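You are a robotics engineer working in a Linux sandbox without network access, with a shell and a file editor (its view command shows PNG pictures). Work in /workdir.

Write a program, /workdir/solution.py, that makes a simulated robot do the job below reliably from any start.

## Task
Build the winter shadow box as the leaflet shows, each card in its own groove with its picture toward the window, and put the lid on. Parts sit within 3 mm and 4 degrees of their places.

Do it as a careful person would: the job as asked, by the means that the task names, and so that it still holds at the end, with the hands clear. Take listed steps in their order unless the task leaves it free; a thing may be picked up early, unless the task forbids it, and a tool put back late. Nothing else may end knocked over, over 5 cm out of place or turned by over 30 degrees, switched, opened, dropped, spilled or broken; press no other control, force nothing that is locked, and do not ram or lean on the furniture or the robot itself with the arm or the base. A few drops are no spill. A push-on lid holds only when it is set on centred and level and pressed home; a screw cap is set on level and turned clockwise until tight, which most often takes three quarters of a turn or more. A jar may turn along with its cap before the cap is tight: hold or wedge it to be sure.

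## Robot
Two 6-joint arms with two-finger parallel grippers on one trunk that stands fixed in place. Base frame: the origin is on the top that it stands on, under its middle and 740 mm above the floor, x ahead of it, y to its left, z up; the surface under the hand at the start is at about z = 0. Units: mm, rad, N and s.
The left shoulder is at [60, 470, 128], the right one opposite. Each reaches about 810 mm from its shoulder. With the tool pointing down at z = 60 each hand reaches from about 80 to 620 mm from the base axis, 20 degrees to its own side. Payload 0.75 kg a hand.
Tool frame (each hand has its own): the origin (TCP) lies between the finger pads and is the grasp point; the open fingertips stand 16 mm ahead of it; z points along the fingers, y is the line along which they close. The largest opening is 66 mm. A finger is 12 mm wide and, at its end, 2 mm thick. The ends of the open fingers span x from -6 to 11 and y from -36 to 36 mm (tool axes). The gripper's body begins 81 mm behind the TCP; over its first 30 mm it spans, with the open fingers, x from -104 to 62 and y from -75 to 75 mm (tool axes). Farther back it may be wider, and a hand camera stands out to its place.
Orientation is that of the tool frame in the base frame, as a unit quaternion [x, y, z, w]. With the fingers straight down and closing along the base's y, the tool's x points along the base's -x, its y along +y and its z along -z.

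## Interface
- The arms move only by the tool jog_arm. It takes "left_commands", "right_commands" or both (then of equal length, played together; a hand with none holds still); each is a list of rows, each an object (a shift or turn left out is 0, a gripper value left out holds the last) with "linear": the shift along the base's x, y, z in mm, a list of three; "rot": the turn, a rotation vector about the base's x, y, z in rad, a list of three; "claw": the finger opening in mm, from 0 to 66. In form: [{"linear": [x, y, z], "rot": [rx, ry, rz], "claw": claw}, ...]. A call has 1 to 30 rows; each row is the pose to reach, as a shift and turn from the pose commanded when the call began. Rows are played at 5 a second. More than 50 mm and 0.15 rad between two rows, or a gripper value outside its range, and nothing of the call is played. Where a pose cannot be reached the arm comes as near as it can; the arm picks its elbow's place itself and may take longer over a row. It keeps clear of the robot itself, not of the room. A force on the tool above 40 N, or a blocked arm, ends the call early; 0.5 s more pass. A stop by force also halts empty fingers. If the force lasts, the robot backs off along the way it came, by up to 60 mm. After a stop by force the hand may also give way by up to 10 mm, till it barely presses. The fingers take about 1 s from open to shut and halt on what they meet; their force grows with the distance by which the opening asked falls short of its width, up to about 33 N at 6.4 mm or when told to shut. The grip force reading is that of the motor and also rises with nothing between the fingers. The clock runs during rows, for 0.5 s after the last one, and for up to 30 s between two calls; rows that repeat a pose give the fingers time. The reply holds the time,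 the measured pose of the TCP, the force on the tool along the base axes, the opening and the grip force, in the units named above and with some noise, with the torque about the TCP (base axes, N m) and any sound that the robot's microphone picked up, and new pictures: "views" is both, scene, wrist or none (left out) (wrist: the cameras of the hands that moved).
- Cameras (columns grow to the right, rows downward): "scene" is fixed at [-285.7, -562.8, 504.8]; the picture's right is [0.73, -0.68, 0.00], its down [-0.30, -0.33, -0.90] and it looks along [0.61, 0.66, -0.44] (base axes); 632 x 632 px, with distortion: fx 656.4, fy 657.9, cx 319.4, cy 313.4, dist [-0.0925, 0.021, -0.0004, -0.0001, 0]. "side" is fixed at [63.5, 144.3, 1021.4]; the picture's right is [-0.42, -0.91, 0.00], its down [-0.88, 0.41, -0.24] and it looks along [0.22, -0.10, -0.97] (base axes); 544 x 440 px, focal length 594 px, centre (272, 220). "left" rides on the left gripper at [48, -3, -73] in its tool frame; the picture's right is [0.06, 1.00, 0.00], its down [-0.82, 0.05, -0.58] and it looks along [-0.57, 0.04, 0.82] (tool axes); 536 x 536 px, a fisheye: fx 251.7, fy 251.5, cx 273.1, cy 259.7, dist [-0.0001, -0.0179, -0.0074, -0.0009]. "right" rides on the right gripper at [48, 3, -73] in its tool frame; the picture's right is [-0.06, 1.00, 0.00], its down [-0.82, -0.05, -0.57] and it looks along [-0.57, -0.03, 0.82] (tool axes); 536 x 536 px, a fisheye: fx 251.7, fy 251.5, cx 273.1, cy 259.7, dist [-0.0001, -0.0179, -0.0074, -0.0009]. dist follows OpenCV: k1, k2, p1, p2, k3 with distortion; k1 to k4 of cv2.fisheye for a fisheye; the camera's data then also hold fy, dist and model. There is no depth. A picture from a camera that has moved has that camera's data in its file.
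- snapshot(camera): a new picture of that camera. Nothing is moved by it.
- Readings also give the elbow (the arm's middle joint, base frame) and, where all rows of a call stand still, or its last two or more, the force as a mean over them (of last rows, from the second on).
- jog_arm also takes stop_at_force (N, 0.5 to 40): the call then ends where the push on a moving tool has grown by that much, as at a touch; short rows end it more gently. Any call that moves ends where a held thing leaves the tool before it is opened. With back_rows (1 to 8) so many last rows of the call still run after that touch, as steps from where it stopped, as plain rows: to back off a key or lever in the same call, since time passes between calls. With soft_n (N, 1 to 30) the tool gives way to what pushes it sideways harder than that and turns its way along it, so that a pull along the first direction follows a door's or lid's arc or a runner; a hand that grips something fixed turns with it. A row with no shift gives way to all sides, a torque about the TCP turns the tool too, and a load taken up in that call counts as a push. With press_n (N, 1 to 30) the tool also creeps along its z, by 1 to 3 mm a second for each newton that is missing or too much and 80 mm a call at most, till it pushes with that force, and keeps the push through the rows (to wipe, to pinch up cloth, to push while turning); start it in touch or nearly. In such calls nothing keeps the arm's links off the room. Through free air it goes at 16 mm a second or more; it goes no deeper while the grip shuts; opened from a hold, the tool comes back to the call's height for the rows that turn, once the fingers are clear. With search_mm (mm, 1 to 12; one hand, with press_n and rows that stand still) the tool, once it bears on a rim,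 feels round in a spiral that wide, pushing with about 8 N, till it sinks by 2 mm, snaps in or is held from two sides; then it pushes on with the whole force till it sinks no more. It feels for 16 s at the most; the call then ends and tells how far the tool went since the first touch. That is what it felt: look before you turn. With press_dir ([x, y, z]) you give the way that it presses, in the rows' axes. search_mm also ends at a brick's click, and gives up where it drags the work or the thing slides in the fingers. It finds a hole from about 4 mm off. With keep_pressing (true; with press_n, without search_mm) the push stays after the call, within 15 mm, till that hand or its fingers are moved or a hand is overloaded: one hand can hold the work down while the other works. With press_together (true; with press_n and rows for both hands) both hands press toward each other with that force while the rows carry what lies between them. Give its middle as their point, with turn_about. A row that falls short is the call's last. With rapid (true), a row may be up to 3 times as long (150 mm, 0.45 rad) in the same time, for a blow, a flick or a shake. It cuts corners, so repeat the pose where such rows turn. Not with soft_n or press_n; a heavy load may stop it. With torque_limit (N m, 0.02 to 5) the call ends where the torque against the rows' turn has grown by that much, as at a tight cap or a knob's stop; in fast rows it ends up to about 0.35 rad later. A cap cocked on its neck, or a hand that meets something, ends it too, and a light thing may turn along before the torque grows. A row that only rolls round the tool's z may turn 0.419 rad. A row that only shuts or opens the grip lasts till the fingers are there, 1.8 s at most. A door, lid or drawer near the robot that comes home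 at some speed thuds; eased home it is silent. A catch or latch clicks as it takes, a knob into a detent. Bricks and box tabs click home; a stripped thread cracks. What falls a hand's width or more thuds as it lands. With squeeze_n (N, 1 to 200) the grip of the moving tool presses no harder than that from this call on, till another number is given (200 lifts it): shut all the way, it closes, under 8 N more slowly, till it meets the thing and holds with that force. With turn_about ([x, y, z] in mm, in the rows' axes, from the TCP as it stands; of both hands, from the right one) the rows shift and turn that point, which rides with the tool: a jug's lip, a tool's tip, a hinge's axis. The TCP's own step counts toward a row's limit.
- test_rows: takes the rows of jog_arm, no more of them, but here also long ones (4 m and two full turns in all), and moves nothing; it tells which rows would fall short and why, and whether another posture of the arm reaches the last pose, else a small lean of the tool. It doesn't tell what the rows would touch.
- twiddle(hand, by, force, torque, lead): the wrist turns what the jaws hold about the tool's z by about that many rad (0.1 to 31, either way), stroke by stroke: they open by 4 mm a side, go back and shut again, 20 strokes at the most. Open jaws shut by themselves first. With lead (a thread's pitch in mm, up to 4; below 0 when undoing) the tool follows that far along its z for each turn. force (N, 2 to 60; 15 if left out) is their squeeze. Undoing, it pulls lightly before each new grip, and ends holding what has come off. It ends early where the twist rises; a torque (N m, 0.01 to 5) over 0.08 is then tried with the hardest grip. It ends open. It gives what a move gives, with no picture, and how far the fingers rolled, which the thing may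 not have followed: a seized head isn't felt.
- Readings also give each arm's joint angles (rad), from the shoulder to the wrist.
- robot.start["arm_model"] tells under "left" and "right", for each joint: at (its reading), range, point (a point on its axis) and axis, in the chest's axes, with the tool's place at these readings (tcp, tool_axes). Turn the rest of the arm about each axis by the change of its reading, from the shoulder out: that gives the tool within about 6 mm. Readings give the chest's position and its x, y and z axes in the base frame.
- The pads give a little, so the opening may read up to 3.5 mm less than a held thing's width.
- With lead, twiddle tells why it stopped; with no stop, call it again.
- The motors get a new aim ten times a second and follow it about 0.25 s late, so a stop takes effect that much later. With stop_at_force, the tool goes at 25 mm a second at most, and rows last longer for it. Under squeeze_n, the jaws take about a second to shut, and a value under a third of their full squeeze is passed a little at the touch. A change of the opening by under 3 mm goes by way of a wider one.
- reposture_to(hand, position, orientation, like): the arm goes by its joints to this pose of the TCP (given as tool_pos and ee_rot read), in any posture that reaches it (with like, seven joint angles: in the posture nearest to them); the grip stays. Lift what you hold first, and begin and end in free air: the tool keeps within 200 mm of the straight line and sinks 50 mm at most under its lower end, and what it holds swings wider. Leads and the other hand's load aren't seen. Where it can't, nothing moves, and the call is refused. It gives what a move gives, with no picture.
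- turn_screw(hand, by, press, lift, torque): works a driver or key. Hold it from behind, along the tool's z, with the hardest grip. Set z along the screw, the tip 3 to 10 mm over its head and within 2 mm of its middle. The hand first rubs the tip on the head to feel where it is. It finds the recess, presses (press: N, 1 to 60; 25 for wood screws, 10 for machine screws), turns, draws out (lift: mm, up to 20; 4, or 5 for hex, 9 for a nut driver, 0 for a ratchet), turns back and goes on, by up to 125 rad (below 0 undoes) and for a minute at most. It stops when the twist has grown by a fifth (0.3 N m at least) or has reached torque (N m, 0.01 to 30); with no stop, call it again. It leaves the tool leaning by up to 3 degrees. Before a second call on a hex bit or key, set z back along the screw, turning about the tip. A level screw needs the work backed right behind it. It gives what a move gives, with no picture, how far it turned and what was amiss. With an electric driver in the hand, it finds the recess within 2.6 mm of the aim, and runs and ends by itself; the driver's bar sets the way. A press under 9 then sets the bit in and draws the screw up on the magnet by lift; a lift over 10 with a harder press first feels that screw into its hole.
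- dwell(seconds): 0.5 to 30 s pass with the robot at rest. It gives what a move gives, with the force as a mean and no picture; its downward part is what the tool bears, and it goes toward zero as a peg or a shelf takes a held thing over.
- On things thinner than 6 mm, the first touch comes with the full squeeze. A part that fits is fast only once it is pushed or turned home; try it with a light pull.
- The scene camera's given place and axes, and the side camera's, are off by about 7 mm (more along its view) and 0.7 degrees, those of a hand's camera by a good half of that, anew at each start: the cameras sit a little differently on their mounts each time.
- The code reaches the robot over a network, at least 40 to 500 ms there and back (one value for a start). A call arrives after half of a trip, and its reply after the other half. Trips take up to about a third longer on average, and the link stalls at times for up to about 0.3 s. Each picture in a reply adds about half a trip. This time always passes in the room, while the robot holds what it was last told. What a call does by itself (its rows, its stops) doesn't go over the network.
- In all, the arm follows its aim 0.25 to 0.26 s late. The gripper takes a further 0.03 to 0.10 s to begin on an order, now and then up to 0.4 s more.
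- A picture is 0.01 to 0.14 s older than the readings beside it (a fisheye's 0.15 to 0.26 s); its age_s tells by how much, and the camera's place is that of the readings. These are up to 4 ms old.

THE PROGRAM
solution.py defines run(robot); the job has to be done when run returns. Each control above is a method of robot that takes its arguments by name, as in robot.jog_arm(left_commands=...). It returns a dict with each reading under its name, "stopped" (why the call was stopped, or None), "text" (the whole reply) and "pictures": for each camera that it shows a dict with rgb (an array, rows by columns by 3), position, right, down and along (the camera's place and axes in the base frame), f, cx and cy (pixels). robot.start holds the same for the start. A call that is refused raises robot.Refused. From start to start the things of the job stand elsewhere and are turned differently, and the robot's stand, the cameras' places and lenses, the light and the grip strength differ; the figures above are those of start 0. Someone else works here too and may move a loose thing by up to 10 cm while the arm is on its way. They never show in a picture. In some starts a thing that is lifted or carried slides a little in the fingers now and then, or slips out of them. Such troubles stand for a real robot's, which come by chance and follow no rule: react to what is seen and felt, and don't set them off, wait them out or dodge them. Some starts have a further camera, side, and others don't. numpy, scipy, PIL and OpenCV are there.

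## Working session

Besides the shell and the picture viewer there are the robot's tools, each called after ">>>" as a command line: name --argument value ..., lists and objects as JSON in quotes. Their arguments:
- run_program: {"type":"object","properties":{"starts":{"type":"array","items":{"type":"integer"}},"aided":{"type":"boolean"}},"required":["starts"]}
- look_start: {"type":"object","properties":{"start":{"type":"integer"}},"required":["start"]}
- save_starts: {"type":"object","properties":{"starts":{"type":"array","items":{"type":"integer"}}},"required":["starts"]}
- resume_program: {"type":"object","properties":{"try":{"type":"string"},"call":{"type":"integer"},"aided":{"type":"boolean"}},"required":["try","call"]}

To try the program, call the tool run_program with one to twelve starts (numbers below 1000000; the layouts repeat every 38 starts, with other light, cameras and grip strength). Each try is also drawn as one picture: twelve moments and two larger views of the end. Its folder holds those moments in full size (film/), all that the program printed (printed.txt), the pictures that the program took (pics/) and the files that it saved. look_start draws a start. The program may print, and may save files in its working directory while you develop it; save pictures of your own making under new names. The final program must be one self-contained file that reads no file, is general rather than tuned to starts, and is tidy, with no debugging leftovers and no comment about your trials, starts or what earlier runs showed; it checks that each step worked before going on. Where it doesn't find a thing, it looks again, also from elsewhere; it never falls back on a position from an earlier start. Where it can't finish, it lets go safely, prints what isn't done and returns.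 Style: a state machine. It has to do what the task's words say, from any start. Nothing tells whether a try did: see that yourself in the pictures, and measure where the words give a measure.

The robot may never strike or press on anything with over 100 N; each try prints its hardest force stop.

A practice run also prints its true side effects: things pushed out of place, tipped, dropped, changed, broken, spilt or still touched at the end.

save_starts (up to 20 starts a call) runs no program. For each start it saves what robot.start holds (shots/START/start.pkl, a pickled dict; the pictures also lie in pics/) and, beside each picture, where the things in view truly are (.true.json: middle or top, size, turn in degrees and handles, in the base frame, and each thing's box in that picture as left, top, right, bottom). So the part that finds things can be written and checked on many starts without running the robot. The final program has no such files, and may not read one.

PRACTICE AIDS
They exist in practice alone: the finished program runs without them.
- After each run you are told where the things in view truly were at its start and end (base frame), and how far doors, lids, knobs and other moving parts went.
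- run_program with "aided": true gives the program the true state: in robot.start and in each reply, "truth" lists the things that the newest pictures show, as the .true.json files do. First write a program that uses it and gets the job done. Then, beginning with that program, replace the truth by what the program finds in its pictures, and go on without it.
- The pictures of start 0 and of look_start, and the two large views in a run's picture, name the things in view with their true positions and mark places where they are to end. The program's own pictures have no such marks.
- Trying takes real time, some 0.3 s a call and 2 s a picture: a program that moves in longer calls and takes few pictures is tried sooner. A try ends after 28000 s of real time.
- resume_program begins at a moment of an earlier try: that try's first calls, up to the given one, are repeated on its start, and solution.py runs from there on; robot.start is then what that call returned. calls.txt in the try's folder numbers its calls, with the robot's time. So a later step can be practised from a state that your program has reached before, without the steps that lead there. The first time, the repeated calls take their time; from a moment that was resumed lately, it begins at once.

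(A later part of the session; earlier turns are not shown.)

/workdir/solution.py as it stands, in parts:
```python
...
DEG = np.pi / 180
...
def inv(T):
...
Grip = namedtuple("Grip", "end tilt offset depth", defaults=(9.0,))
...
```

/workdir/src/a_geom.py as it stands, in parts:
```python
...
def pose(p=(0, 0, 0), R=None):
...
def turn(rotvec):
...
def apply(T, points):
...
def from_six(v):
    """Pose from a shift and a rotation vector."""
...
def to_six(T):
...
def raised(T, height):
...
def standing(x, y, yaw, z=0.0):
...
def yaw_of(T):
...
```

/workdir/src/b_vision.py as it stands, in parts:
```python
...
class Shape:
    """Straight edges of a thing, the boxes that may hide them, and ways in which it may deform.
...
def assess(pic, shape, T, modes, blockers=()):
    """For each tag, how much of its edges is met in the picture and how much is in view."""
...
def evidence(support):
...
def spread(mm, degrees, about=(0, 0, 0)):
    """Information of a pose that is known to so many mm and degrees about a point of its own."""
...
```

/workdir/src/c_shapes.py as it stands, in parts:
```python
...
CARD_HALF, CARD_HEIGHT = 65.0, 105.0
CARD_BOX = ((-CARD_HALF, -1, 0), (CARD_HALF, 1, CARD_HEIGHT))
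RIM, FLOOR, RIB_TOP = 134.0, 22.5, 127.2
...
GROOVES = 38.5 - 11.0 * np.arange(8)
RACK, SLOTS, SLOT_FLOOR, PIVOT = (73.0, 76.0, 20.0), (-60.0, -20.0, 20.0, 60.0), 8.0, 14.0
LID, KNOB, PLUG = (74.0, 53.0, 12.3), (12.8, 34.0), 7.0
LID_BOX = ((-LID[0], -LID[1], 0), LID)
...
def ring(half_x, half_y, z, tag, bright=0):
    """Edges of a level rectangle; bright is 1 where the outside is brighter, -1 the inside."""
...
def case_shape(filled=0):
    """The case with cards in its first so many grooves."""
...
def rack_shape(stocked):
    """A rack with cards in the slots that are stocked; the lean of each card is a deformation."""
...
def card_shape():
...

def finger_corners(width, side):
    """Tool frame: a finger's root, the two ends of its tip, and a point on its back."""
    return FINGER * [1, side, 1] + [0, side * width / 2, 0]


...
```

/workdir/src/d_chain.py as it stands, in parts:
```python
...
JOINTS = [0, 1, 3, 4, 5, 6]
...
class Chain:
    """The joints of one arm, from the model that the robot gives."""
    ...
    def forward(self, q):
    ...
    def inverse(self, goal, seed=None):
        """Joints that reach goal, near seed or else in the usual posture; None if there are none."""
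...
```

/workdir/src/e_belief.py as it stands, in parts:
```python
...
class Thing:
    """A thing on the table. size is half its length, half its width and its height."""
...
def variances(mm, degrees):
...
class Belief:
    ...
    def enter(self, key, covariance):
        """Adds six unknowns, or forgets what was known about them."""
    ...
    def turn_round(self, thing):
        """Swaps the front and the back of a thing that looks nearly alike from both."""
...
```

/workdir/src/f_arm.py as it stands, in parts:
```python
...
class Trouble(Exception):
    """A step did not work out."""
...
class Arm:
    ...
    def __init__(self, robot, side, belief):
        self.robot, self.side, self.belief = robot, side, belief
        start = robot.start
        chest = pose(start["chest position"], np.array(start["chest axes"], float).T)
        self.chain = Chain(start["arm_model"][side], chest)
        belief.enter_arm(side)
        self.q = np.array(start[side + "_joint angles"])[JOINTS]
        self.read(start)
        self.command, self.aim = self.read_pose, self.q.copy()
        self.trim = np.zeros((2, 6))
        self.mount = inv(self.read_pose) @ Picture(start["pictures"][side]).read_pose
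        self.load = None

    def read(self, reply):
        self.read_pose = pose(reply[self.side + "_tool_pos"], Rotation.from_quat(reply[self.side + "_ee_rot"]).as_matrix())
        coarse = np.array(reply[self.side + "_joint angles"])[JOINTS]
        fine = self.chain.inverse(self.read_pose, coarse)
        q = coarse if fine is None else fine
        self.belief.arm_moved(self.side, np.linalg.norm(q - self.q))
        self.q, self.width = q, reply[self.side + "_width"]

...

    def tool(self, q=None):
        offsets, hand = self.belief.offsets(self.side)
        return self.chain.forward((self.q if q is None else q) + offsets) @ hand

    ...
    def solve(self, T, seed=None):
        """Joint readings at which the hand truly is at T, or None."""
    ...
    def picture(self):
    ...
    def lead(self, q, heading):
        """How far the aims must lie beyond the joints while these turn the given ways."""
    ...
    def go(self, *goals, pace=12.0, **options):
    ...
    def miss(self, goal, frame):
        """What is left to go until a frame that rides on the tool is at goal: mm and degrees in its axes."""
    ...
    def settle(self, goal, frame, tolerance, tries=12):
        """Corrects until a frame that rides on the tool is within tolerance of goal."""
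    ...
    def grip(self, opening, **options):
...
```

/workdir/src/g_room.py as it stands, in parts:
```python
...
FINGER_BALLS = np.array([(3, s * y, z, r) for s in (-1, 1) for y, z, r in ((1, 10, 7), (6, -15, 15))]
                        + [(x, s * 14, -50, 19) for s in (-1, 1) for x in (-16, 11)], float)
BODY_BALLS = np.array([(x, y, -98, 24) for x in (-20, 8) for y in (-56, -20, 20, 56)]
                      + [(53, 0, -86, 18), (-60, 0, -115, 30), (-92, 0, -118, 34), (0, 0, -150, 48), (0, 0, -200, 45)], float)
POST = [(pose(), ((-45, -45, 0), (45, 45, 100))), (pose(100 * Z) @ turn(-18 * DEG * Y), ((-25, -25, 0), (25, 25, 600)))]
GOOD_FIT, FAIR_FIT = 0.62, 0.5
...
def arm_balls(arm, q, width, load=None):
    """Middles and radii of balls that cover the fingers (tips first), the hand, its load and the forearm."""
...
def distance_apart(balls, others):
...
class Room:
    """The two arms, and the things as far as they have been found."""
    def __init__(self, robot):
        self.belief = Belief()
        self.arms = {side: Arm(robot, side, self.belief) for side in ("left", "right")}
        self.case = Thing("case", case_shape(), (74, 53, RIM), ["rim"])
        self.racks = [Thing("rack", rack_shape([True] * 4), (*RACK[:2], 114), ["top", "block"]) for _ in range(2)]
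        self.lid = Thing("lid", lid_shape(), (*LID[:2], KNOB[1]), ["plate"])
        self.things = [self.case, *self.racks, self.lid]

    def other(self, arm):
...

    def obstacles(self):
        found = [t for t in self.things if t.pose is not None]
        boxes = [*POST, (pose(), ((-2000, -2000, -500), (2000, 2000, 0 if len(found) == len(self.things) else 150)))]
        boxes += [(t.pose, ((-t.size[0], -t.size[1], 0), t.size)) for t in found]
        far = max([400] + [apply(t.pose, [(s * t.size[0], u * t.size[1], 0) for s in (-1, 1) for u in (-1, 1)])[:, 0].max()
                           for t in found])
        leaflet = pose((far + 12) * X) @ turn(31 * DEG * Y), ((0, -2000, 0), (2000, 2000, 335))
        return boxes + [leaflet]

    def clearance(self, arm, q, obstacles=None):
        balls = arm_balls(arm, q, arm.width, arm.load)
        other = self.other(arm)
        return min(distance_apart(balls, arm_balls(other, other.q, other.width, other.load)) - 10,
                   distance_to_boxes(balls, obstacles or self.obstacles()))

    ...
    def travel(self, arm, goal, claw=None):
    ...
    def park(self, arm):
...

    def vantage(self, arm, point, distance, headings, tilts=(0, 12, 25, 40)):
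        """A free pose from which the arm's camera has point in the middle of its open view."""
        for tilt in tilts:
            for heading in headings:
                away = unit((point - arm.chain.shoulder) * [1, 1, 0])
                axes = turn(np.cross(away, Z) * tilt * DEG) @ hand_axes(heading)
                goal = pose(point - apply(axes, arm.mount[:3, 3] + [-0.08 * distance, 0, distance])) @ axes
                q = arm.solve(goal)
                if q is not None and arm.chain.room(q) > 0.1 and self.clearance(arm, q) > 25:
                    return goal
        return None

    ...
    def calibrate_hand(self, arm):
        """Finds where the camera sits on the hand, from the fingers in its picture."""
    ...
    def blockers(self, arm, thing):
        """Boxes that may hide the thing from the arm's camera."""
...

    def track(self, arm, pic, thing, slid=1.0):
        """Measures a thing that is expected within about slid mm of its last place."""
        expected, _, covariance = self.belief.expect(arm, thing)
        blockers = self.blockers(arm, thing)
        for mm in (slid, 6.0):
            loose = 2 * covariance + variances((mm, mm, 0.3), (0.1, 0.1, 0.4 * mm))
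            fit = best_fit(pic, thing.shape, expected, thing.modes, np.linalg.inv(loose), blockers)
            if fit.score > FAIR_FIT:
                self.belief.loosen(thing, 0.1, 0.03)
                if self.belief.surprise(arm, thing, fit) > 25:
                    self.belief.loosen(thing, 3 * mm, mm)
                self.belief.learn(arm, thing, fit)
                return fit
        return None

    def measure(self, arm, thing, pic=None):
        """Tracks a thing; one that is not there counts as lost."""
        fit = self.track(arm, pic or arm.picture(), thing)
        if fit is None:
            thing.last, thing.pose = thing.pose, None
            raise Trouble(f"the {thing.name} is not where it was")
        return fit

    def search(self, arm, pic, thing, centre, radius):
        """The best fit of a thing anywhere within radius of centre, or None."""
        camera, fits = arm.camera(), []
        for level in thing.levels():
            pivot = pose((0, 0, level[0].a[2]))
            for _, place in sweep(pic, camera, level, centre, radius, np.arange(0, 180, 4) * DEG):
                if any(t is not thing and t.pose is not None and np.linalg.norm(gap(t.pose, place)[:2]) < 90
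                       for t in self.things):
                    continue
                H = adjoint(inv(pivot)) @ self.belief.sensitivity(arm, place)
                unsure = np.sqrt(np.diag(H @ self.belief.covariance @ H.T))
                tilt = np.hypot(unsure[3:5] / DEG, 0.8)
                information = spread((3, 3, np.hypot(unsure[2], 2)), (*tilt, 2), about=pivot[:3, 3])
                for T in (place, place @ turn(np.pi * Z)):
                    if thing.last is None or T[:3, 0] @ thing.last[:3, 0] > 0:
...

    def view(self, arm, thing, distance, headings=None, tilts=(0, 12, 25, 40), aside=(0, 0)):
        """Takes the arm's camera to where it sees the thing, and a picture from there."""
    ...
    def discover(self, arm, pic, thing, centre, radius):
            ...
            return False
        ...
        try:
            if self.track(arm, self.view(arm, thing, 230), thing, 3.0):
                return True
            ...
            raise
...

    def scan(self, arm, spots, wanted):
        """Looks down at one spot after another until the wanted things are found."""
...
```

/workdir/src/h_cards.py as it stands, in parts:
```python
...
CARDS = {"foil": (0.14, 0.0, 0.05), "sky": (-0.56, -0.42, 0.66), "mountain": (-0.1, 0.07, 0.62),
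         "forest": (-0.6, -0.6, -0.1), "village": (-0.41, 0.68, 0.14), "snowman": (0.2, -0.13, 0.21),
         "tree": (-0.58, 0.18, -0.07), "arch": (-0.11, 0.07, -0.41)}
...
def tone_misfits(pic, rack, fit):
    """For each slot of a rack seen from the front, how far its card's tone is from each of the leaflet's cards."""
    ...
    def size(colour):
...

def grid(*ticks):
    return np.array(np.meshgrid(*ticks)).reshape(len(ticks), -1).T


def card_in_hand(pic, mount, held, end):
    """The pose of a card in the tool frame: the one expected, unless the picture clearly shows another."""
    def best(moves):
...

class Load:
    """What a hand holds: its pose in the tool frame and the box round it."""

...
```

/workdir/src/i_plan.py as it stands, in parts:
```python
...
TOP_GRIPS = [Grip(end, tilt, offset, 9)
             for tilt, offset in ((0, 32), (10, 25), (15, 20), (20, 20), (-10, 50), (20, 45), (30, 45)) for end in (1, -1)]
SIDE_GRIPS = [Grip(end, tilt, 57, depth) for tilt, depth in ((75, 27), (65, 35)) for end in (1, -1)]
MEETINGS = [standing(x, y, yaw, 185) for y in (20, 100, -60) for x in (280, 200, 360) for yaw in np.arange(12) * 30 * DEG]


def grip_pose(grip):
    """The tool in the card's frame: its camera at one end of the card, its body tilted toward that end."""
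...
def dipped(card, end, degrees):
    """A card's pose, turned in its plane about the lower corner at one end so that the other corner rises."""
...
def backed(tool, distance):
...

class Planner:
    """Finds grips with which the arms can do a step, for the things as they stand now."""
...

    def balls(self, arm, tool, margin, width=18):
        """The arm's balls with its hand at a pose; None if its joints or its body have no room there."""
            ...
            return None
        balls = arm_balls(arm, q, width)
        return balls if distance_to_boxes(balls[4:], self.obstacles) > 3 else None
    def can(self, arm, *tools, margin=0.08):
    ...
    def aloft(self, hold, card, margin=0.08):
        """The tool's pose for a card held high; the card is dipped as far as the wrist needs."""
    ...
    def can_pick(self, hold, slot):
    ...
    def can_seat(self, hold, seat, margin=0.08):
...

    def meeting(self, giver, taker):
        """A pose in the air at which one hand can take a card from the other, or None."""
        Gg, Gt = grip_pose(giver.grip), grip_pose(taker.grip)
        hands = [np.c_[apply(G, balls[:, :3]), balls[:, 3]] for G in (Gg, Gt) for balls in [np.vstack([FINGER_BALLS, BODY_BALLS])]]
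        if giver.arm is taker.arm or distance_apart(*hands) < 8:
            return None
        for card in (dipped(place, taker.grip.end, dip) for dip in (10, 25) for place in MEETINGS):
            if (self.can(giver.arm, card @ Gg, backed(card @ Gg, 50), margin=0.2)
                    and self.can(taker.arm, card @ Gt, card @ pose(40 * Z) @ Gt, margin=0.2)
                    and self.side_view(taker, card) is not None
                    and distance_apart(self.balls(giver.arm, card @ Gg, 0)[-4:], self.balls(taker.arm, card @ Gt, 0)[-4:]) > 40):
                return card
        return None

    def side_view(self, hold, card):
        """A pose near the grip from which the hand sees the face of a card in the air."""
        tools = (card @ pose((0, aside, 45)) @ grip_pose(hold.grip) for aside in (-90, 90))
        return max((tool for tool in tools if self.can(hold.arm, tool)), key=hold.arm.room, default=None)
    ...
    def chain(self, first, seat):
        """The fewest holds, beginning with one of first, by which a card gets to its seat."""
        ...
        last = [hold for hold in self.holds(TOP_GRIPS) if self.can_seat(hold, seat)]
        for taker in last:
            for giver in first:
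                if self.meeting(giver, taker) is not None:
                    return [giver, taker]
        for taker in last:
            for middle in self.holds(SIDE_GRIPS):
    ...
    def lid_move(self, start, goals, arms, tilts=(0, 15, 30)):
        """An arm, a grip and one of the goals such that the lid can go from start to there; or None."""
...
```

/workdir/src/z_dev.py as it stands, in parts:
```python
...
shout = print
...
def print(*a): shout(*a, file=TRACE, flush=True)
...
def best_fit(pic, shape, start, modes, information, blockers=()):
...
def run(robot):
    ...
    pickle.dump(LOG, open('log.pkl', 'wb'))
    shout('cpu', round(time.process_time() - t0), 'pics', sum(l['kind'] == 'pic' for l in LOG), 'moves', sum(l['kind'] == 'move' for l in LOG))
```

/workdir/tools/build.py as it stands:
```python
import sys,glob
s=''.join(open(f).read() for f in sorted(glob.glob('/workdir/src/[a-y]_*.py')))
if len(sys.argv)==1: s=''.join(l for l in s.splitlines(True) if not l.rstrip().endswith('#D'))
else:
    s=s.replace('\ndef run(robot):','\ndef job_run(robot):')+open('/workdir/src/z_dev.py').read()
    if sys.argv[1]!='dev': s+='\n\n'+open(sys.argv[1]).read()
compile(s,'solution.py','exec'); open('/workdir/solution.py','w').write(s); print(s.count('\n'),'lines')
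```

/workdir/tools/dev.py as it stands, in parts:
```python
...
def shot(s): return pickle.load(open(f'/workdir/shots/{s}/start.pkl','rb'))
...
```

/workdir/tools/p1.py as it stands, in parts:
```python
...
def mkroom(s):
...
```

```bash
cd /workdir/tools; cat > p4.py <<'E'
from p1 import *
B=np.vstack([FINGER_BALLS,BODY_BALLS])
for g in [Grip(1,45,50,12),Grip(1,55,55,18),Grip(1,65,57,22),Grip(1,75,57,27),Grip(1,80,57,25)]:
  print(g[1:],[(t.end,t.tilt,int(distance_apart(*[np.c_[apply(grip_pose(G),B[:,:3]),B[:,3]] for G in (g,t)]))) for t in TOP_GRIPS])
room,th=mkroom(14); P=Planner(room); L,R=room.arms['left'],room.arms['right']
for gt in (TOP_GRIPS[0],TOP_GRIPS[2],TOP_GRIPS[1]):
  Gg,Gt=grip_pose(SIDE_GRIPS[0]),grip_pose(gt); res=[]
  for z in (160,185):
   for dip in (0,10,25,35):
    for x in (200,280,360,420):
     for y in (-60,20,100,180):
      for yaw in range(0,360,20):
        card=dipped(standing(x,y,yaw*DEG,z),gt.end,dip)
        a=R.room(card@Gg)
        if a<.1: continue
        b=min(L.room(card@Gt),L.room(card@pose(35*Z)@Gt))
        if b<.1: continue
        ok=P.can(R,card@Gg,backed(card@Gg,50)),P.can(L,card@Gt),P.side_view(Hold(L,gt),card) is not None
        d=distance_apart(arm_balls(R,R.solve(card@Gg),18)[-4:],arm_balls(L,L.solve(card@Gt),18)[-4:])
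        res.append((round(min(a,b),2),z,dip,x,y,yaw,ok,int(d)))
  print(gt,len(res)); [print('  ',r) for r in sorted(res,reverse=True)[:8]]
E
timeout 500 python3 p4.py
```

```text
(45, 50, 12) [(1, 0, -32), (-1, 0, -39), (1, 10, -54), (-1, 10, -33), (1, 15, -64), (-1, 15, -26), (1, 20, -78), (-1, 20, -13), (1, -10, -22), (-1, -10, -27), (1, 20, -60), (-1, 20, 11), (1, 30, -48), (-1, 30, 39)]
(55, 55, 18) [(1, 0, -1), (-1, 0, -18), (1, 10, -19), (-1, 10, -2), (1, 15, -29), (-1, 15, 6), (1, 20, -44), (-1, 20, 20), (1, -10, -5), (-1, -10, -14), (1, 20, -65), (-1, 20, 45), (1, 30, -66), (-1, 30, 73)]
(65, 57, 22) [(1, 0, 10), (-1, 0, 7), (1, 10, 7), (-1, 10, 27), (1, 15, 2), (-1, 15, 36), (1, 20, -12), (-1, 20, 50), (1, -10, 7), (-1, -10, 5), (1, 20, -34), (-1, 20, 75), (1, 30, -61), (-1, 30, 97)]
(75, 57, 27) [(1, 0, 24), (-1, 0, 34), (1, 10, 19), (-1, 10, 55), (1, 15, 18), (-1, 15, 65), (1, 20, 14), (-1, 20, 74), (1, -10, 12), (-1, -10, 27), (1, 20, -7), (-1, 20, 98), (1, 30, -30), (-1, 30, 99)]
(80, 57, 25) [(1, 0, 23), (-1, 0, 46), (1, 10, 28), (-1, 10, 68), (1, 15, 26), (-1, 15, 73), (1, 20, 21), (-1, 20, 73), (1, -10, 11), (-1, -10, 39), (1, 20, -1), (-1, 20, 98), (1, 30, -17), (-1, 30, 99)]
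Grip(end=1, tilt=0, offset=32, depth=9) 87
   (np.float64(0.38), 160, 25, 420, 180, 200, (True, True, True), 228)
   (np.float64(0.37), 160, 10, 360, 180, 200, (True, True, True), 237)
   (np.float64(0.37), 160, 10, 280, 180, 200, (False, True, True), 244)
   (np.float64(0.37), 160, 0, 200, 180, 220, (False, True, True), 278)
   (np.float64(0.36), 160, 0, 280, 180, 200, (False, True, True), 246)
   (np.float64(0.35), 160, 10, 200, 180, 200, (False, True, True), 253)
   (np.float64(0.35), 160, 0, 280, 180, 220, (True, True, True), 272)
   (np.float64(0.33), 160, 25, 280, 20, 180, (False, True, True), 196)
Grip(end=1, tilt=10, offset=25, depth=9) 74
   (np.float64(0.5), 185, 35, 420, 20, 180, (True, True, True), 174)
   (np.float64(0.43), 160, 10, 360, 180, 200, (True, True, True), 219)
   (np.float64(0.4), 160, 25, 280, 20, 180, (False, True, True), 180)
   (np.float64(0.39), 160, 10, 420, 180, 200, (True, True, True), 215)
   (np.float64(0.39), 160, 10, 280, 180, 200, (False, True, True), 226)
   (np.float64(0.38), 160, 25, 420, 180, 200, (True, True, True), 210)
   (np.float64(0.37), 160, 0, 280, 180, 200, (False, True, True), 228)
   (np.float64(0.35), 160, 0, 360, 180, 200, (True, True, True), 221)
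Grip(end=-1, tilt=0, offset=32, depth=9) 285
   (np.float64(0.87), 185, 35, 280, -60, 280, (True, True, True), 379)
   (np.float64(0.87), 185, 35, 200, -60, 280, (True, True, True), 394)
   (np.float64(0.87), 185, 35, 200, -60, 260, (True, True, True), 392)
   (np.float64(0.85), 160, 35, 280, -60, 260, (True, True, True), 379)
   (np.float64(0.85), 160, 25, 200, 20, 300, (True, True, True), 374)
   (np.float64(0.84), 185, 35, 200, 20, 260, (True, True, True), 387)
   (np.float64(0.83), 160, 35, 280, -60, 280, (True, True, True), 381)
   (np.float64(0.83), 160, 25, 280, 20, 280, (True, True, True), 380)
```

```bash
cd /workdir; python3 - <<'E'
def sub(f,a,b,c=1):
    s=open(f).read(); assert a in s,(f,a); open(f,'w').write(s.replace(a,b,c))
s=open('src/g_room.py').read()
i=s.index('    def obstacles(self):'); j=s.index('    def clearance(')
s=s[:i]+'''    def obstacles(self):
        """Boxes round the post, the table, the things, and the leaflet that leans back behind them."""
        found = [t for t in self.things if t.pose is not None]
        boxes = [*POST, (pose(), ((-2000, -2000, -500), (2000, 2000, 0 if len(found) == len(self.things) else 150)))]
        boxes += [(t.pose, ((-t.size[0], -t.size[1], 0), t.size)) for t in found]
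        corners = [apply(t.pose, grid((-1, 1), (-1, 1), [0]) * t.size) for t in found if t is not self.lid]
        corners = np.vstack([[400, 0, 0], *corners])
        foot = pose((corners[:, 0].max() + 12, corners[:, 1].min() - 20, 0))
        return boxes + [(foot @ turn(31 * DEG * Y), ((0, 0, 0), (2000, 2000, 335)))]

'''+s[j:]
open('src/g_room.py','w').write(s)
sub('src/h_cards.py','''def grid(*ticks):
    return np.array(np.meshgrid(*ticks)).reshape(len(ticks), -1).T


''','')
open('src/a_geom.py','a').write('''

def grid(*ticks):
    """All combinations of the ticks, one to a row."""
    return np.array(np.meshgrid(*ticks, indexing="ij")).reshape(len(ticks), -1).T
''')
sub('src/i_plan.py','''SIDE_GRIPS = [Grip(end, tilt, 57, depth) for tilt, depth in ((75, 27), (65, 35)) for end in (1, -1)]
MEETINGS = [standing(x, y, yaw, 185) for y in (20, 100, -60) for x in (280, 200, 360) for yaw in np.arange(12) * 30 * DEG]
''','''SIDE_GRIPS = [Grip(end, tilt, 57, depth) for tilt, depth in ((75, 27), (65, 22), (55, 18)) for end in (1, -1)]
MEETINGS = grid((10, 25, 0), (20, 100, -60, 180), (280, 360, 200, 420), np.arange(0, 360, 20))
''')
s=open('src/i_plan.py').read()
i=s.index('    def meeting('); j=s.index('    def side_view(')
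s=s[:i]+'''    def meeting(self, giver, taker):
        """A pose in the air at which one hand can take a card from the other, or None."""
        Gg, Gt = grip_pose(giver.grip), grip_pose(taker.grip)
        hand = np.vstack([FINGER_BALLS, BODY_BALLS])
        if giver.arm is taker.arm or distance_apart(*(np.c_[apply(G, hand[:, :3]), hand[:, 3]] for G in (Gg, Gt))) < 15:
            return None
        for margin in (0.3, 0.15):
            for dip, y, x, yaw in MEETINGS:
                card = dipped(standing(x, y, yaw * DEG, 168), taker.grip.end, dip)
                if (self.can(giver.arm, card @ Gg, backed(card @ Gg, 40), margin=margin)
                        and self.can(taker.arm, card @ Gt, card @ pose(30 * Z) @ Gt, margin=margin)
                        and self.side_view(taker, card) is not None
                        and distance_apart(self.balls(giver.arm, card @ Gg)[-4:], self.balls(taker.arm, card @ Gt)[-4:]) > 60):
                    return card
        return None

'''+s[j:]
s=s.replace("def balls(self, arm, tool, margin, width=18):","def balls(self, arm, tool, margin=0.0):").replace("arm_balls(arm, q, width)","arm_balls(arm, q, 18)")
open('src/i_plan.py','w').write(s)
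E
cd tools; timeout 570 python3 p1.py | grep -e '>' -e NONE
```

```text
0 sky:l-1/10 for:r+1/75>l+1/0@359,100,180 sno:r+1/75>l+1/0@359,100,180 tre:r+1/75>l+1/0@359,100,180 | lid r30 2s
1 for:r+1/75>l+1/0@359,100,180 tre:l-1/10 | lid r30 1s
8 sky:r-1/10 for:r+1/75>l+1/0@359,100,180 sno:r+1/75>l+1/0@359,100,180 tre:r+1/75>l+1/0@359,100,180 | lid r30 2s
14 sky:r+1/75>l+1/0@359,100,180 for:r+1/75>l+1/0@359,100,180 sno:r+1/75>l+1/0@359,100,180 tre:r+1/75>l+1/0@359,100,180 | lid relay r0 l15 2s
18 for:r+1/75>l+1/0@359,179,-160 sno:l-1/-10 tre:r+1/75>l+1/0@359,179,-160 | lid relay r0 l15 2s
25 sky:l-1/20 for:r+1/75>l+1/0@359,100,180 sno:l-1/10 tre:r+1/75>l+1/0@359,100,180 | lid relay r0 l30 2s
32 sky:r+1/30 for:r+1/75>l+1/0@359,179,-160 tre:l-1/10 | lid r30 1s
36 sky:r+1/30 for:r+1/65>l-1/10@280,20,-120 sno:l-1/20 tre:r+1/75>l+1/0@359,100,180 | lid r30 1s
```

```bash
cd /workdir; python3 - <<'E'
def sub(f,a,b,c=1):
    s=open(f).read(); assert a in s,(f,a); open(f,'w').write(s.replace(a,b,c))
sub('src/i_plan.py','''        hand = np.vstack([FINGER_BALLS, BODY_BALLS])
        if giver.arm is taker.arm or distance_apart(*(np.c_[apply(G, hand[:, :3]), hand[:, 3]] for G in (Gg, Gt))) < 15:
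''','''        if giver.arm is taker.arm or hands_apart(giver, taker) < 15:
''')
sub('src/i_plan.py','''class Planner:''','''def hands_apart(*holds):
    """The gap between two hands that hold the same card."""
    hand = np.vstack([FINGER_BALLS, BODY_BALLS])
    return distance_apart(*(np.c_[apply(grip_pose(hold.grip), hand[:, :3]), hand[:, 3]] for hold in holds))


class Planner:''')
sub('src/i_plan.py','''        for taker in last:
            for giver in first:
                if self.meeting(giver, taker) is not None:
                    return [giver, taker]
''','''        for pair in sorted(([giver, taker] for taker in last for giver in first), key=lambda pair: -min(hands_apart(*pair), 30)):
            if self.meeting(*pair) is not None:
                return pair
''')
sub('src/h_cards.py','''class Load:''','''def in_grip(T, ideal):
    """A card's pose in the tool frame once the pads have turned and shifted it into their own plane."""
    return ideal @ from_six(to_six(inv(ideal) @ T) * [1, 0, 1, 0, 1, 0])


class Load:''')
E
cat > src/j_job.py <<'E'


# ------------------------------------------------------------------ the job

SPOTS = [(280, 180), (280, 360), (280, 0), (170, 200), (400, 200), (170, 0), (400, 0), (170, 380), (400, 380)]
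ENTRY_TRIES = (0, 0, 0.9, -0.9, 1.7, -1.7)
MAX_SETBACKS = 8


class Job:
    """The state machine. A state does one step, checks it, and returns the next state."""

    def __init__(self, robot):
        self.room = Room(robot)
        self.left, self.right = self.room.arms.values()
        self.case, self.lid = self.room.case, self.room.lid
        self.faced, self.stock = False, None
        self.placed, self.closed = 0, False
        self.holds, self.lid_arm = [], None
        self.setbacks = self.misses = 0

    def run(self):
        state = self.wake
        while state is not None:
            try:
                print('==', state.__name__, self.placed) #D
                state = state()
            except Trouble as trouble:
                print(f"setback: {trouble}")
                self.setbacks += 1
                state = self.recover if self.setbacks <= MAX_SETBACKS else None

    @property
    def card(self):
        return list(CARDS)[self.placed]

    def slot(self):
        rack, k = self.stock[self.card]
        return rack.pose @ pose((0, SLOTS[k], SLOT_FLOOR))

    def seat(self):
        return self.case.pose @ pose((0, GROOVES[self.placed], FLOOR))

    def choose(self):
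        """The state that fits what is known and what is held."""
        if any(thing.pose is None for thing in self.room.things):
            return self.find
        if not self.faced:
            return self.find_window
        if self.stock is None:
            return self.sort_cards
        if self.placed < len(CARDS):
            return self.carry_card if self.holds else self.pick_card
        if not self.closed:
            return self.set_lid if self.lid_arm else self.pick_lid
        return self.finish

    def recover(self):
        for arm in (self.left, self.right):
            self.room.rise(arm)
        return self.choose

    # ---- survey

    def wake(self):
        for arm in (self.left, self.right):
            arm.wake()
            self.room.calibrate_hand(arm)
        return self.choose

    def find(self):
        room = self.room
        for arm, things in ((self.left, [self.case, *room.racks]), (self.right, room.things), (self.left, room.things)):
            wanted = [thing for thing in things if thing.pose is None]
            if wanted and arm is not self.lid_arm:
                out = 1 if arm is self.left else -1
                room.park(room.other(arm))
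                room.scan(arm, [t.last[:2, 3] for t in wanted if t.last is not None] + [(x, out * y) for x, y in SPOTS], wanted)
        missing = [thing.name for thing in room.things if thing.pose is None]
        if missing:
            raise Trouble("cannot find the " + ", the ".join(missing))
        return self.choose

    def find_window(self):
        """Looks at both long sides of the case to tell which has the window."""
        room, arm, votes = self.room, self.left, 0
        room.park(self.right)
        for side in (1, -1):
            yaw = yaw_of(self.case.pose)
            pic = room.view(arm, self.case, 200, [yaw, yaw + np.pi], aside=(0, 110 * side))
            fit = room.measure(arm, self.case, pic)
            turned = assess(pic, self.case.shape, fit.pose @ turn(np.pi * Z), fit.modes, room.blockers(arm, self.case))
            votes += evidence(fit.support) - evidence(turned)
        print('  votes', round(votes)) #D
        if abs(votes) < 15:
            raise Trouble("cannot tell the case's window from its back")
        if votes < 0:
            room.belief.turn_round(self.case)
        self.faced = True
        return self.choose

    def sort_cards(self):
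        """Tells the cards apart by the colours of their fronts; their backs are grey."""
        room, arm, misfits = self.room, self.left, []
        room.park(self.right)
        for rack in room.racks:
            if np.sin(yaw_of(rack.pose)) > 0:
                room.belief.turn_round(rack)
            for _ in range(2):
                yaw = yaw_of(rack.pose)
                pic = room.view(arm, rack, 170, [yaw, yaw + np.pi], aside=(0, -125))
                misfit = tone_misfits(pic, rack, room.measure(arm, rack, pic))
                if len(set(misfit.argmin(1))) > 2:
                    break
                room.belief.turn_round(rack)
            misfits.append(misfit)
        misfits = np.vstack(misfits)
        places, cards = linear_sum_assignment(misfits)
        print('  cards', cards, misfits[places, cards]) #D
        if misfits[places, cards].max() > 0.3:
            raise Trouble("cannot tell the cards apart")
        self.stock = {list(CARDS)[card]: (room.racks[place // 4], place % 4) for place, card in zip(places, cards)}
        return self.choose

    # ---- cards

    def restock(self, rack):
        rack.shape = rack_shape([(rack, k) in self.stock.values() for k in range(len(SLOTS))])

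    def pick_card(self):
        room, plan = self.room, Planner(self.room)
        rack, k = self.stock[self.card]
        holds = plan.chain([h for h in plan.holds(TOP_GRIPS + SIDE_GRIPS) if plan.can_pick(h, self.slot())], self.seat())
        print('  ', self.card, [(h.arm.side, *h.grip) for h in holds]) #D
        arm, grip = holds[0]
        G, look = grip_pose(grip), room.measure
        room.park(room.other(arm))
        if grip in SIDE_GRIPS:
            room.measure(arm, rack, room.view(arm, rack, 200))
            look = room.track
        room.travel(arm, raised(self.slot(), grip.depth + 36) @ G, claw=18)
        look(arm, rack, arm.picture())
        arm.go(raised(self.slot(), grip.depth + 9) @ G)
        look(arm, rack, arm.picture())
        card = self.slot() @ pose((0, 0.5 * rack.modes[k], 0))
        arm.go(card @ G, pace=6)
        arm.settle(card, inv(G), (1.5, 2.5, 1.5, 1.2, 0.7, 0.7))
        arm.grip(0)
        print('  width', arm.width, arm.miss(card, inv(G))) #D
        if not holds_card(arm):
            arm.grip(18)
            raise Trouble(f"missed the {self.card} card")
        arm.load, self.holds = Load(in_grip(inv(arm.tool()) @ card, inv(G)), CARD_BOX), holds
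        self.home = self.stock.pop(self.card)
        self.restock(rack)
        arm.go(raised(arm.tool(), 20), pace=5, learn=False)
        arm.go(plan.aloft(holds[0], raised(card, 140), 0.02))
        self.misses = 0
        return self.carry_card

    def check_grip(self, arm):
        if not holds_card(arm):
            arm.load, self.holds = None, []
            raise Trouble(f"lost the {self.card} card")

    def carry_card(self):
        arm = self.holds[0].arm
        self.check_grip(arm)
        plan = Planner(self.room)
        if not plan.can_seat(self.holds[0], self.seat(), 0.03):
            self.holds = plan.chain(self.holds[:1], self.seat())
            return self.hand_over
        self.room.park(self.room.other(arm))
        self.room.travel(arm, plan.aloft(self.holds[0], raised(self.seat(), 130), 0.03))
        return self.aim_card

    def hand_over(self):
        room, plan = self.room, Planner(self.room)
        (giver, _), (taker, grip) = self.holds[:2]
        G = grip_pose(grip)
        room.park(taker)
        room.travel(giver, plan.meeting(*self.holds[:2]) @ inv(giver.load.pose))
        self.check_grip(giver)
        card = room.in_air(giver.tool() @ giver.load.pose)
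        room.travel(taker, plan.side_view(self.holds[1], card.pose), claw=20)
        if room.track(taker, card, taker.picture()) is None:
            raise Trouble("cannot make out the card in the other hand")
        taker.go(card.pose @ pose(28 * Z) @ G)
        room.track(taker, card, taker.picture())
        taker.go(card.pose @ G, pace=6)
        taker.settle(card.pose, inv(G), (1.2, 1.2, 1.2, 1, 0.6, 0.7))
        taker.grip(0)
        print('  width', taker.width, taker.miss(card.pose, inv(G))) #D
        if not holds_card(taker):
            taker.grip(20)
            raise Trouble("the second hand missed the card")
        taker.load = Load(in_grip(inv(taker.tool()) @ card.pose, inv(G)), CARD_BOX)
        self.holds, giver.load = self.holds[1:], None
        giver.grip(16)
        giver.go(backed(giver.tool(), 40))
        return self.carry_card

    def entry(self, height, gap, dip):
        """The card with its lower corner at the camera's end that far over its seat and that far from the wall."""
        end = self.holds[0].grip.end
        return dipped(self.seat() @ pose((end * (0.5 - gap), ENTRY_TRIES[self.misses], height)), end, dip)

    def aim_card(self):
        """Brings one lower corner of the card just over the mouth of its groove."""
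        arm, grip = self.holds[0]
        self.check_grip(arm)
        pic = arm.picture()
        arm.load.pose = card_in_hand(pic, arm.mount, arm.load.pose, grip.end)
        self.room.measure(arm, self.case, pic)
        arm.go(self.entry(118, 3, 3.8) @ inv(arm.load.pose), pace=8)
        self.room.measure(arm, self.case, arm.picture())
        arm.go(self.entry(109, 3, 3.8) @ inv(arm.load.pose), pace=4)
        ok = arm.settle(self.entry(108, 1.5, 3.7), arm.load.pose, (0.9, 0.35, 1.3, 0.8, 0.5, 0.22))
        print('  aimed', ok, arm.miss(self.entry(108, 1.5, 3.7), arm.load.pose)) #D
        return self.insert_card

    def lower_card(self, *places):
        """Lowers the card through the places; tells how far it stays above the last."""
        arm = self.holds[0].arm
        cards = [self.entry(*place) for place in places]
        arm.go(*(card @ inv(arm.load.pose) for card in cards), pace=4.5, learn=False)
        print('  lowered', places[-1][0], arm.miss(cards[-1], arm.load.pose), arm.force) #D
        return -arm.miss(cards[-1], arm.load.pose)[2]

    def insert_card(self):
        arm, grip = self.holds[0]
        by_wall = self.placed in (0, len(CARDS) - 1)
        release = 14 + 0.15 * abs(grip.tilt) if by_wall else 5
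        for places, slack in (([(104.5, -1, 3.5), (100, -0.5, 3), (92, 0.2, 1.2)], 5), ([(70, 0.4, 0.8)], 9),
                              ([(40, 0.5, 0.3)], 9), ([(release, 0.5, 0)], 9)):
            if self.lower_card(*places) > slack:
                arm.picture() #D
                arm.go(self.entry(112, 0.5, 0.5) @ inv(arm.load.pose), self.entry(124, 2, 4) @ inv(arm.load.pose), pace=6, learn=False)
                self.misses += 1
                if self.misses == len(ENTRY_TRIES):
                    self.misses = 0
                    raise Trouble(f"the {self.card} card does not go into its groove")
                return self.aim_card
        arm.grip(4)
        arm.load, self.holds, self.setter = None, [], self.holds[0]
        arm.go(raised(arm.tool(), 35), pace=6)
        return self.check_card

    def check_card(self):
        arm, grip = self.setter
        self.case.shape = case_shape(self.placed + 1)
        self.room.travel(arm, self.seat() @ pose((0, -60, 45)) @ grip_pose(grip), claw=18)
        self.room.measure(arm, self.case, arm.picture())
        self.placed, self.setbacks = self.placed + 1, 0
        if self.placed == len(CARDS):
            for rack in self.room.racks:
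                rack.size = RACK
        return self.choose

    # ---- lid

    def lid_seats(self):
        return [raised(self.case.pose, RIM - PLUG) @ turn(half * np.pi * Z) for half in (0, 1)]

    def pick_lid(self):
        room, plan, arms = self.room, Planner(self.room), [self.left, self.right]
        move, self.relay = plan.lid_move(self.lid.pose, self.lid_seats(), arms), None
        if move is None:
            tops = [raised(rack.pose, RACK[2]) @ turn(k * np.pi / 2 * Z) for rack in room.racks for k in range(4)]
            move = plan.lid_move(self.lid.pose, [top for top in tops if plan.lid_move(top, self.lid_seats(), arms)], arms)
            if move is None:
                raise Trouble("no grip takes the lid to the case")
            self.relay = move[2]
        arm, G, goal = move
        print('  lid', arm.side, round(np.arccos(-G[2, 2]) / DEG), 'relay' if self.relay is not None else '') #D
        room.park(room.other(arm))
        if self.relay is None:
            self.lid_goal = inv(self.case.pose) @ goal
            room.travel(arm, raised(goal, 45) @ G)
            room.measure(arm, self.case, arm.picture())
        room.travel(arm, raised(self.lid.pose, 140 - self.lid.pose[2, 3]) @ G, claw=44)
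        room.measure(arm, self.lid, arm.picture())
        arm.go(raised(self.lid.pose, 30) @ G)
        room.measure(arm, self.lid, arm.picture())
        arm.go(self.lid.pose @ G, pace=6)
        arm.settle(self.lid.pose, inv(G), (1.2, 1.2, 1.5, 0.8, 0.8, 1.5))
        arm.grip(0)
        print('  width', arm.width) #D
        if not holds_knob(arm):
            arm.grip(44)
            raise Trouble("missed the lid's knob")
        arm.load, self.lid_arm = Load(inv(arm.tool()) @ self.lid.pose, LID_BOX), arm
        room.things.remove(self.lid)
        arm.go(raised(arm.tool(), 15), pace=5, learn=False)
        arm.go(raised(arm.tool(), 130 - self.lid.pose[2, 3]))
        return self.set_lid

    def feel_lid(self, arm, pic):
        fit = best_fit(pic, plate_shape(), inv(arm.mount) @ arm.load.pose, np.zeros(0), spread(2, 2.5, about=(0, 0, KNOB[1] - 8)))
        print('  lid in hand', round(fit.score, 2), to_six(inv(arm.load.pose) @ arm.mount @ fit.pose) * [1, 1, 1, 57, 57, 57]) #D
        if fit.score < FAIR_FIT:
            raise Trouble("cannot make out the lid in the hand")
        arm.load.pose = arm.mount @ fit.pose

    def let_go_of_lid(self, arm):
        T = arm.tool() @ arm.load.pose
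        arm.grip(44)
        arm.load = self.lid_arm = None
        self.room.things.append(self.lid)
        self.room.put(self.lid, T)
        arm.go(raised(arm.tool(), 40), pace=8)

    def set_lid(self):
        room, arm = self.room, self.lid_arm
        if self.relay is not None:
            room.travel(arm, raised(self.relay, 40) @ inv(arm.load.pose))
            self.feel_lid(arm, arm.picture())
            arm.go(raised(self.relay, 8) @ inv(arm.load.pose), pace=8)
            arm.go(raised(self.relay, -1.5) @ inv(arm.load.pose), pace=3, learn=False)
            self.let_go_of_lid(arm)
            return self.choose

        def goal(height):
            return raised(self.case.pose @ self.lid_goal, height)

        room.travel(arm, goal(45) @ inv(arm.load.pose))
        pic = arm.picture()
        self.feel_lid(arm, pic)
        room.track(arm, self.case, pic)
        arm.go(goal(18) @ inv(arm.load.pose), pace=8)
        pic = arm.picture()
        self.feel_lid(arm, pic)
        room.track(arm, self.case, pic)
        ok = arm.settle(goal(11), arm.load.pose, (0.6, 0.6, 1.3, 0.5, 0.5, 0.35))
        print('  aimed', ok, arm.miss(goal(11), arm.load.pose)) #D
        for h in (3, -2, -7):
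            arm.go(goal(h) @ inv(arm.load.pose), pace=4, learn=False)
            print('  down', h, arm.miss(goal(0), arm.load.pose), arm.force) #D
        self.feel_lid(arm, arm.picture()) #D
        self.let_go_of_lid(arm)
        self.lid_setter = arm
        return self.check_lid

    def check_lid(self):
        room, arm = self.room, self.lid_setter
        room.track(arm, self.lid, arm.picture())
        print('  lid on case', to_six(inv(self.case.pose @ self.lid_goal) @ self.lid.pose) * [1, 1, 1, 57, 57, 57]) #D
        self.closed = True
        return self.choose

    def finish(self):
        for arm in (self.left, self.right):
            self.room.park(arm)
        return None


def holds_card(arm):
    return 0.5 < arm.width < 3


def holds_knob(arm):
    return 17 < arm.width < 28


def run(robot):
    Job(robot).run()
E
python3 - <<'E'
def sub(f,a,b,c=1):
    s=open(f).read(); assert a in s,(f,a); open(f,'w').write(s.replace(a,b,c))
g='/workdir/src/g_room.py'
sub(g,'def track(self, arm, pic, thing, slid=1.0):','def track(self, arm, thing, pic, slid=1.0):')
sub(g,'def measure(self, arm, thing, pic=None):','def measure(self, arm, thing, pic):')
sub(g,'self.track(arm, pic or arm.picture(), thing)','self.track(arm, thing, pic)')
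sub(g,'self.track(arm, self.view(arm, thing, 230), thing, 3.0)','self.track(arm, thing, self.view(arm, thing, 230), 3.0)')
sub(g,'''    def vantage(''','''    def rise(self, arm):
        """Lifts the hand and its load straight up till they are over all things, or as far as the arm reaches."""
        balls = arm_balls(arm, arm.q, arm.width, arm.load)[:-4]
        for height in np.arange(150 - (balls[:, 2] - balls[:, 3]).min(), 3, -10):
            if arm.room(raised(arm.tool(), height)) > 0.02:
                return arm.go(raised(arm.tool(), height), pace=8, learn=False)

    def vantage(''')
sub(g,'''    def search(self''','''    def put(self, thing, T):
        """Takes in a thing at the pose at which a hand has it."""
        thing.pose = T
        self.belief.enter(thing, variances(3, 1.5))

    def in_air(self, T):
        self.put(self.card, T)
        return self.card

    def search(self''')
sub(g,'''        self.things = [''','''        self.card = Thing("card", card_shape(), (CARD_HALF, 1, CARD_HEIGHT), [])
        self.things = [''')
sub('/workdir/src/c_shapes.py','def finger_corners(','''def plate_shape():
    return Shape(ring(*LID, "plate"), spacing=2.0)


def finger_corners(''')
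sub('/workdir/src/f_arm.py','''        self.q, self.width = q, reply[self.side + "_width"]''','''        self.q, self.width, self.force = q, reply[self.side + "_width"], np.array(reply[self.side + "_force"])''')
sub('/workdir/src/z_dev.py','''    shout('cpu',''','''    T = open('trace.txt').read()
    shout('cards', T.count('== check_card'), 'aims', T.count('== aim_card'), 'HO', T.count('== hand_over'), 'setbacks', [l[9:70] for l in T.splitlines() if l.startswith('setback')])
    shout('cpu',''')
E
cd /workdir; python3 tools/build.py dev
```

```text
1750 lines
```

>>> run_program --starts '[2]'

```text
start 2: the program ran to its end; ended at 2 s after 3 calls; force stops 0; side effects: none; picture: runs/014_start2/film.png
truly, at the start (base frame, mm): shadow box case middle [254.0, 87.0, 67.0], turned -87.0 degrees; foil card middle [375.0, 285.0, 61.0], turned -120.0 degrees; sky card middle [263.0, -87.0, 61.0], turned -90.0 degrees; mountain card middle [271.0, 346.0, 61.0], turned -120.0 degrees; forest card middle [343.0, -87.0, 61.0], turned -90.0 degrees; village card middle [340.0, 306.0, 61.0], turned -120.0 degrees; snowman card middle [224.0, -87.0, 61.0], turned -90.0 degrees; tree card middle [304.0, -87.0, 61.0], turned -90.0 degrees; arch card middle [306.0, 326.0, 61.0], turned -120.0 degrees; shadow box lid middle [350.0, -259.0, 17.0], turned -8.0 degrees; slotted rack middle [282.0, -87.0, 10.0], turned -90.0 degrees; slotted rack middle [325.0, 315.0, 10.0], turned -120.0 degrees; leaflet middle [555.0, 26.0, 131.0], turned -93.0 degrees; lock bar middle [337.0, -374.0, 10.0], turned -90.0 degrees; letter u block middle [222.0, -381.0, 12.0], turned -93.0 degrees; letter e block middle [376.0, -442.0, 12.0], turned -87.0 degrees
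truly, at the end (base frame, mm): shadow box case middle [254.0, 87.0, 67.0], turned -87.0 degrees; foil card middle [375.0, 285.0, 61.0], turned -120.0 degrees; sky card middle [263.0, -87.0, 61.0], turned -90.0 degrees; mountain card middle [271.0, 346.0, 61.0], turned -120.0 degrees; forest card middle [343.0, -87.0, 61.0], turned -90.0 degrees; village card middle [340.0, 306.0, 61.0], turned -120.0 degrees; snowman card middle [224.0, -87.0, 61.0], turned -90.0 degrees; tree card middle [304.0, -87.0, 61.0], turned -90.0 degrees; arch card middle [306.0, 326.0, 61.0], turned -120.0 degrees; shadow box lid middle [350.0, -259.0, 17.0], turned -8.0 degrees; slotted rack middle [282.0, -87.0, 10.0], turned -90.0 degrees; leaflet middle [555.0, 26.0, 131.0], turned -93.0 degrees; slotted rack middle [325.0, 315.0, 10.0], turned -120.0 degrees; lock bar middle [337.0, -374.0, 10.0], turned -90.0 degrees; letter u block middle [222.0, -381.0, 12.0], turned -93.0 degrees; letter e block middle [376.0, -442.0, 12.0], turned -87.0 degrees
          ~~~~~~~~~~~~^^
Refused: it found no way there; nothing moved

cards 0 aims 0 HO 0 setbacks []
cpu 0 pics 1 moves 0
```

```bash
cd /workdir; cat runs/014_start2/calls.txt | cut -c1-300; python3 - <<'E'
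def sub(f,a,b,c=1):
    s=open(f).read(); assert a in s,(f,a); open(f,'w').write(s.replace(a,b,c))
s=open('src/f_arm.py').read()
i=s.index('    def wake('); j=s.index('    def tool(')
s=s[:i]+'''    def wake(self):
        """Makes a small move to a given pose, after which the commanded pose is known."""
        for step in ((0, 0, 10), (0, 0, -10), (15, 0, -25), (0, 20, -25), (0, -20, -25)):
            goal = pose(step) @ self.read_pose
            try:
                reply = self.robot.reposture_to(hand=self.side, position=goal[:3, 3].tolist(),
                                                orientation=Rotation.from_matrix(goal[:3, :3]).as_quat().tolist())
            except self.robot.Refused:
                print('  refused', self.side, step) #D
                continue
            self.read(reply)
            self.command = self.read_pose if reply["stopped"] else goal
            self.aim = self.chain.inverse(self.command, self.q)
            return

'''+s[j:]
s=s.replace("self.command, self.aim = self.read_pose, self.q.copy()\n        self.trim = np.zeros((2, 6))","self.trim = np.zeros((2, 6))\n        self.aim = self.q + self.lead(self.q, np.zeros(6, int))\n        self.command = self.chain.forward(self.aim)")
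open('src/f_arm.py','w').write(s)
E
python3 tools/build.py dev; cd tools; python3 - <<'E'
from dev import *
for s in range(38):
    st=shot(s); print(s,[ (np.round(st[h+'_tool_pos']).astype(int).tolist(), round(Chain(st['arm_model'][h],pose((0,0,128))).room(np.array(st[h+'_joint angles'])[JOINTS]),2)) for h in ('left','right')],end=' | ')
E
```

```text
1 0.9 s reposture_to
2 1.7 s jog_arm
1757 lines
0 [([339, 246, 251], np.float64(0.54)), ([278, -84, 295], np.float64(0.24))] | 1 [([312, 170, 299], np.float64(0.34)), ([344, -85, 249], np.float64(0.33))] | 2 [([350, 229, 249], np.float64(0.53)), ([350, -58, 248], np.float64(0.16))] | 3 [([311, 280, 295], np.float64(0.41)), ([288, -31, 249], np.float64(0.26))] | 4 [([286, 210, 311], np.float64(0.34)), ([349, -65, 248], np.float64(0.24))] | 5 [([380, 265, 251], np.float64(0.52)), ([340, -99, 250], np.float64(0.38))] | 6 [([356, 465, 309], np.float64(0.37)), ([300, -470, 326], np.float64(0.3))] | 7 [([286, 306, 342], np.float64(0.25)), ([301, -470, 326], np.float64(0.3))] | 8 [([300, 188, 251], np.float64(0.53)), ([344, -84, 249], np.float64(0.33))] | 9 [([304, 182, 250], np.float64(0.53)), ([335, -115, 249], np.float64(0.42))] | 10 [([266, 324, 370], np.float64(0.15)), ([289, -22, 249], np.float64(0.15))] | 11 [([307, 177, 251], np.float64(0.52)), ([346, -79, 249], np.float64(0.31))] | 12 [([280, 217, 318], np.float64(0.32)), ([288, -27, 250], np.float64(0.23))] | 13 [([349, 231, 251], np.float64(0.53)), ([285, -54, 280], np.float64(0.2))] | 14 [([346, 236, 251], np.float64(0.53)), ([289, -22, 249], np.float64(0.16))] | 15 [([277, 221, 306], np.float64(0.37)), ([352, -50, 251], np.float64(-0.07))] | 16 [([374, 401, 291], np.float64(0.42)), ([396, -470, 287], np.float64(0.43))] | 17 [([274, 225, 321], np.float64(0.31)), ([301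, -470, 327], np.float64(0.3))] | 18 [([283, 213, 288], np.float64(0.42)), ([285, -54, 282], np.float64(0.18))] | 19 [([270, 230, 338], np.float64(0.26)), ([300, -470, 326], np.float64(0.3))] | 20 [([273, 227, 314], np.float64(0.34)), ([347, -72, 249], np.float64(0.28))] | 21 [([324, 264, 251], np.float64(0.55)), ([289, -32, 248], np.float64(0.26))] | 22 [([301, 187, 251], np.float64(0.53)), ([345, -81, 249], np.float64(0.32))] | 23 [([211, 200, 283], np.float64(0.45)), ([290, -14, 249], np.float64(-0.02))] | 24 [([302, 187, 304], np.float64(0.34)), ([336, -112, 250], np.float64(0.41))] | 25 [([313, 278, 291], np.float64(0.42)), ([289, -24, 249], np.float64(0.17))] | 26 [([294, 335, 330], np.float64(0.29)), ([300, -470, 326], np.float64(0.3))] | 27 [([317, 158, 251], np.float64(0.49)), ([341, -96, 249], np.float64(0.37))] | 28 [([394, 390, 274], np.float64(0.47)), ([396, -471, 269], np.float64(0.49))] | 29 [([302, 187, 252], np.float64(0.53)), ([337, -109, 249], np.float64(0.4))] | 30 [([300, 190, 283], np.float64(0.42)), ([334, -117, 249], np.float64(0.42))] | 31 [([260, 128, 297], np.float64(0.33)), ([285, -53, 285], np.float64(0.16))] | 32 [([317, 159, 274], np.float64(0.41)), ([285, -56, 277], np.float64(0.22))] | 33 [([341, 243, 251], np.float64(0.54)), ([396, -470, 246], np.float64(0.57))] | 34 [([306, 179, 252], np.float64(0.52)), ([338, -105, 249], np.float64(0.39))] | 35 [([371, 408, 252], np.float64(0.56)), ([396, -470, 248], np.float64(0.56))] | 36 [([303, 186, 276], np.float64(0.44)), ([341, -96, 249], np.float64(0.37))] | 37 [([337, 249, 251], np.float64(0.54)), ([348, -68, 249], np.float64(0.26))] | 
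```

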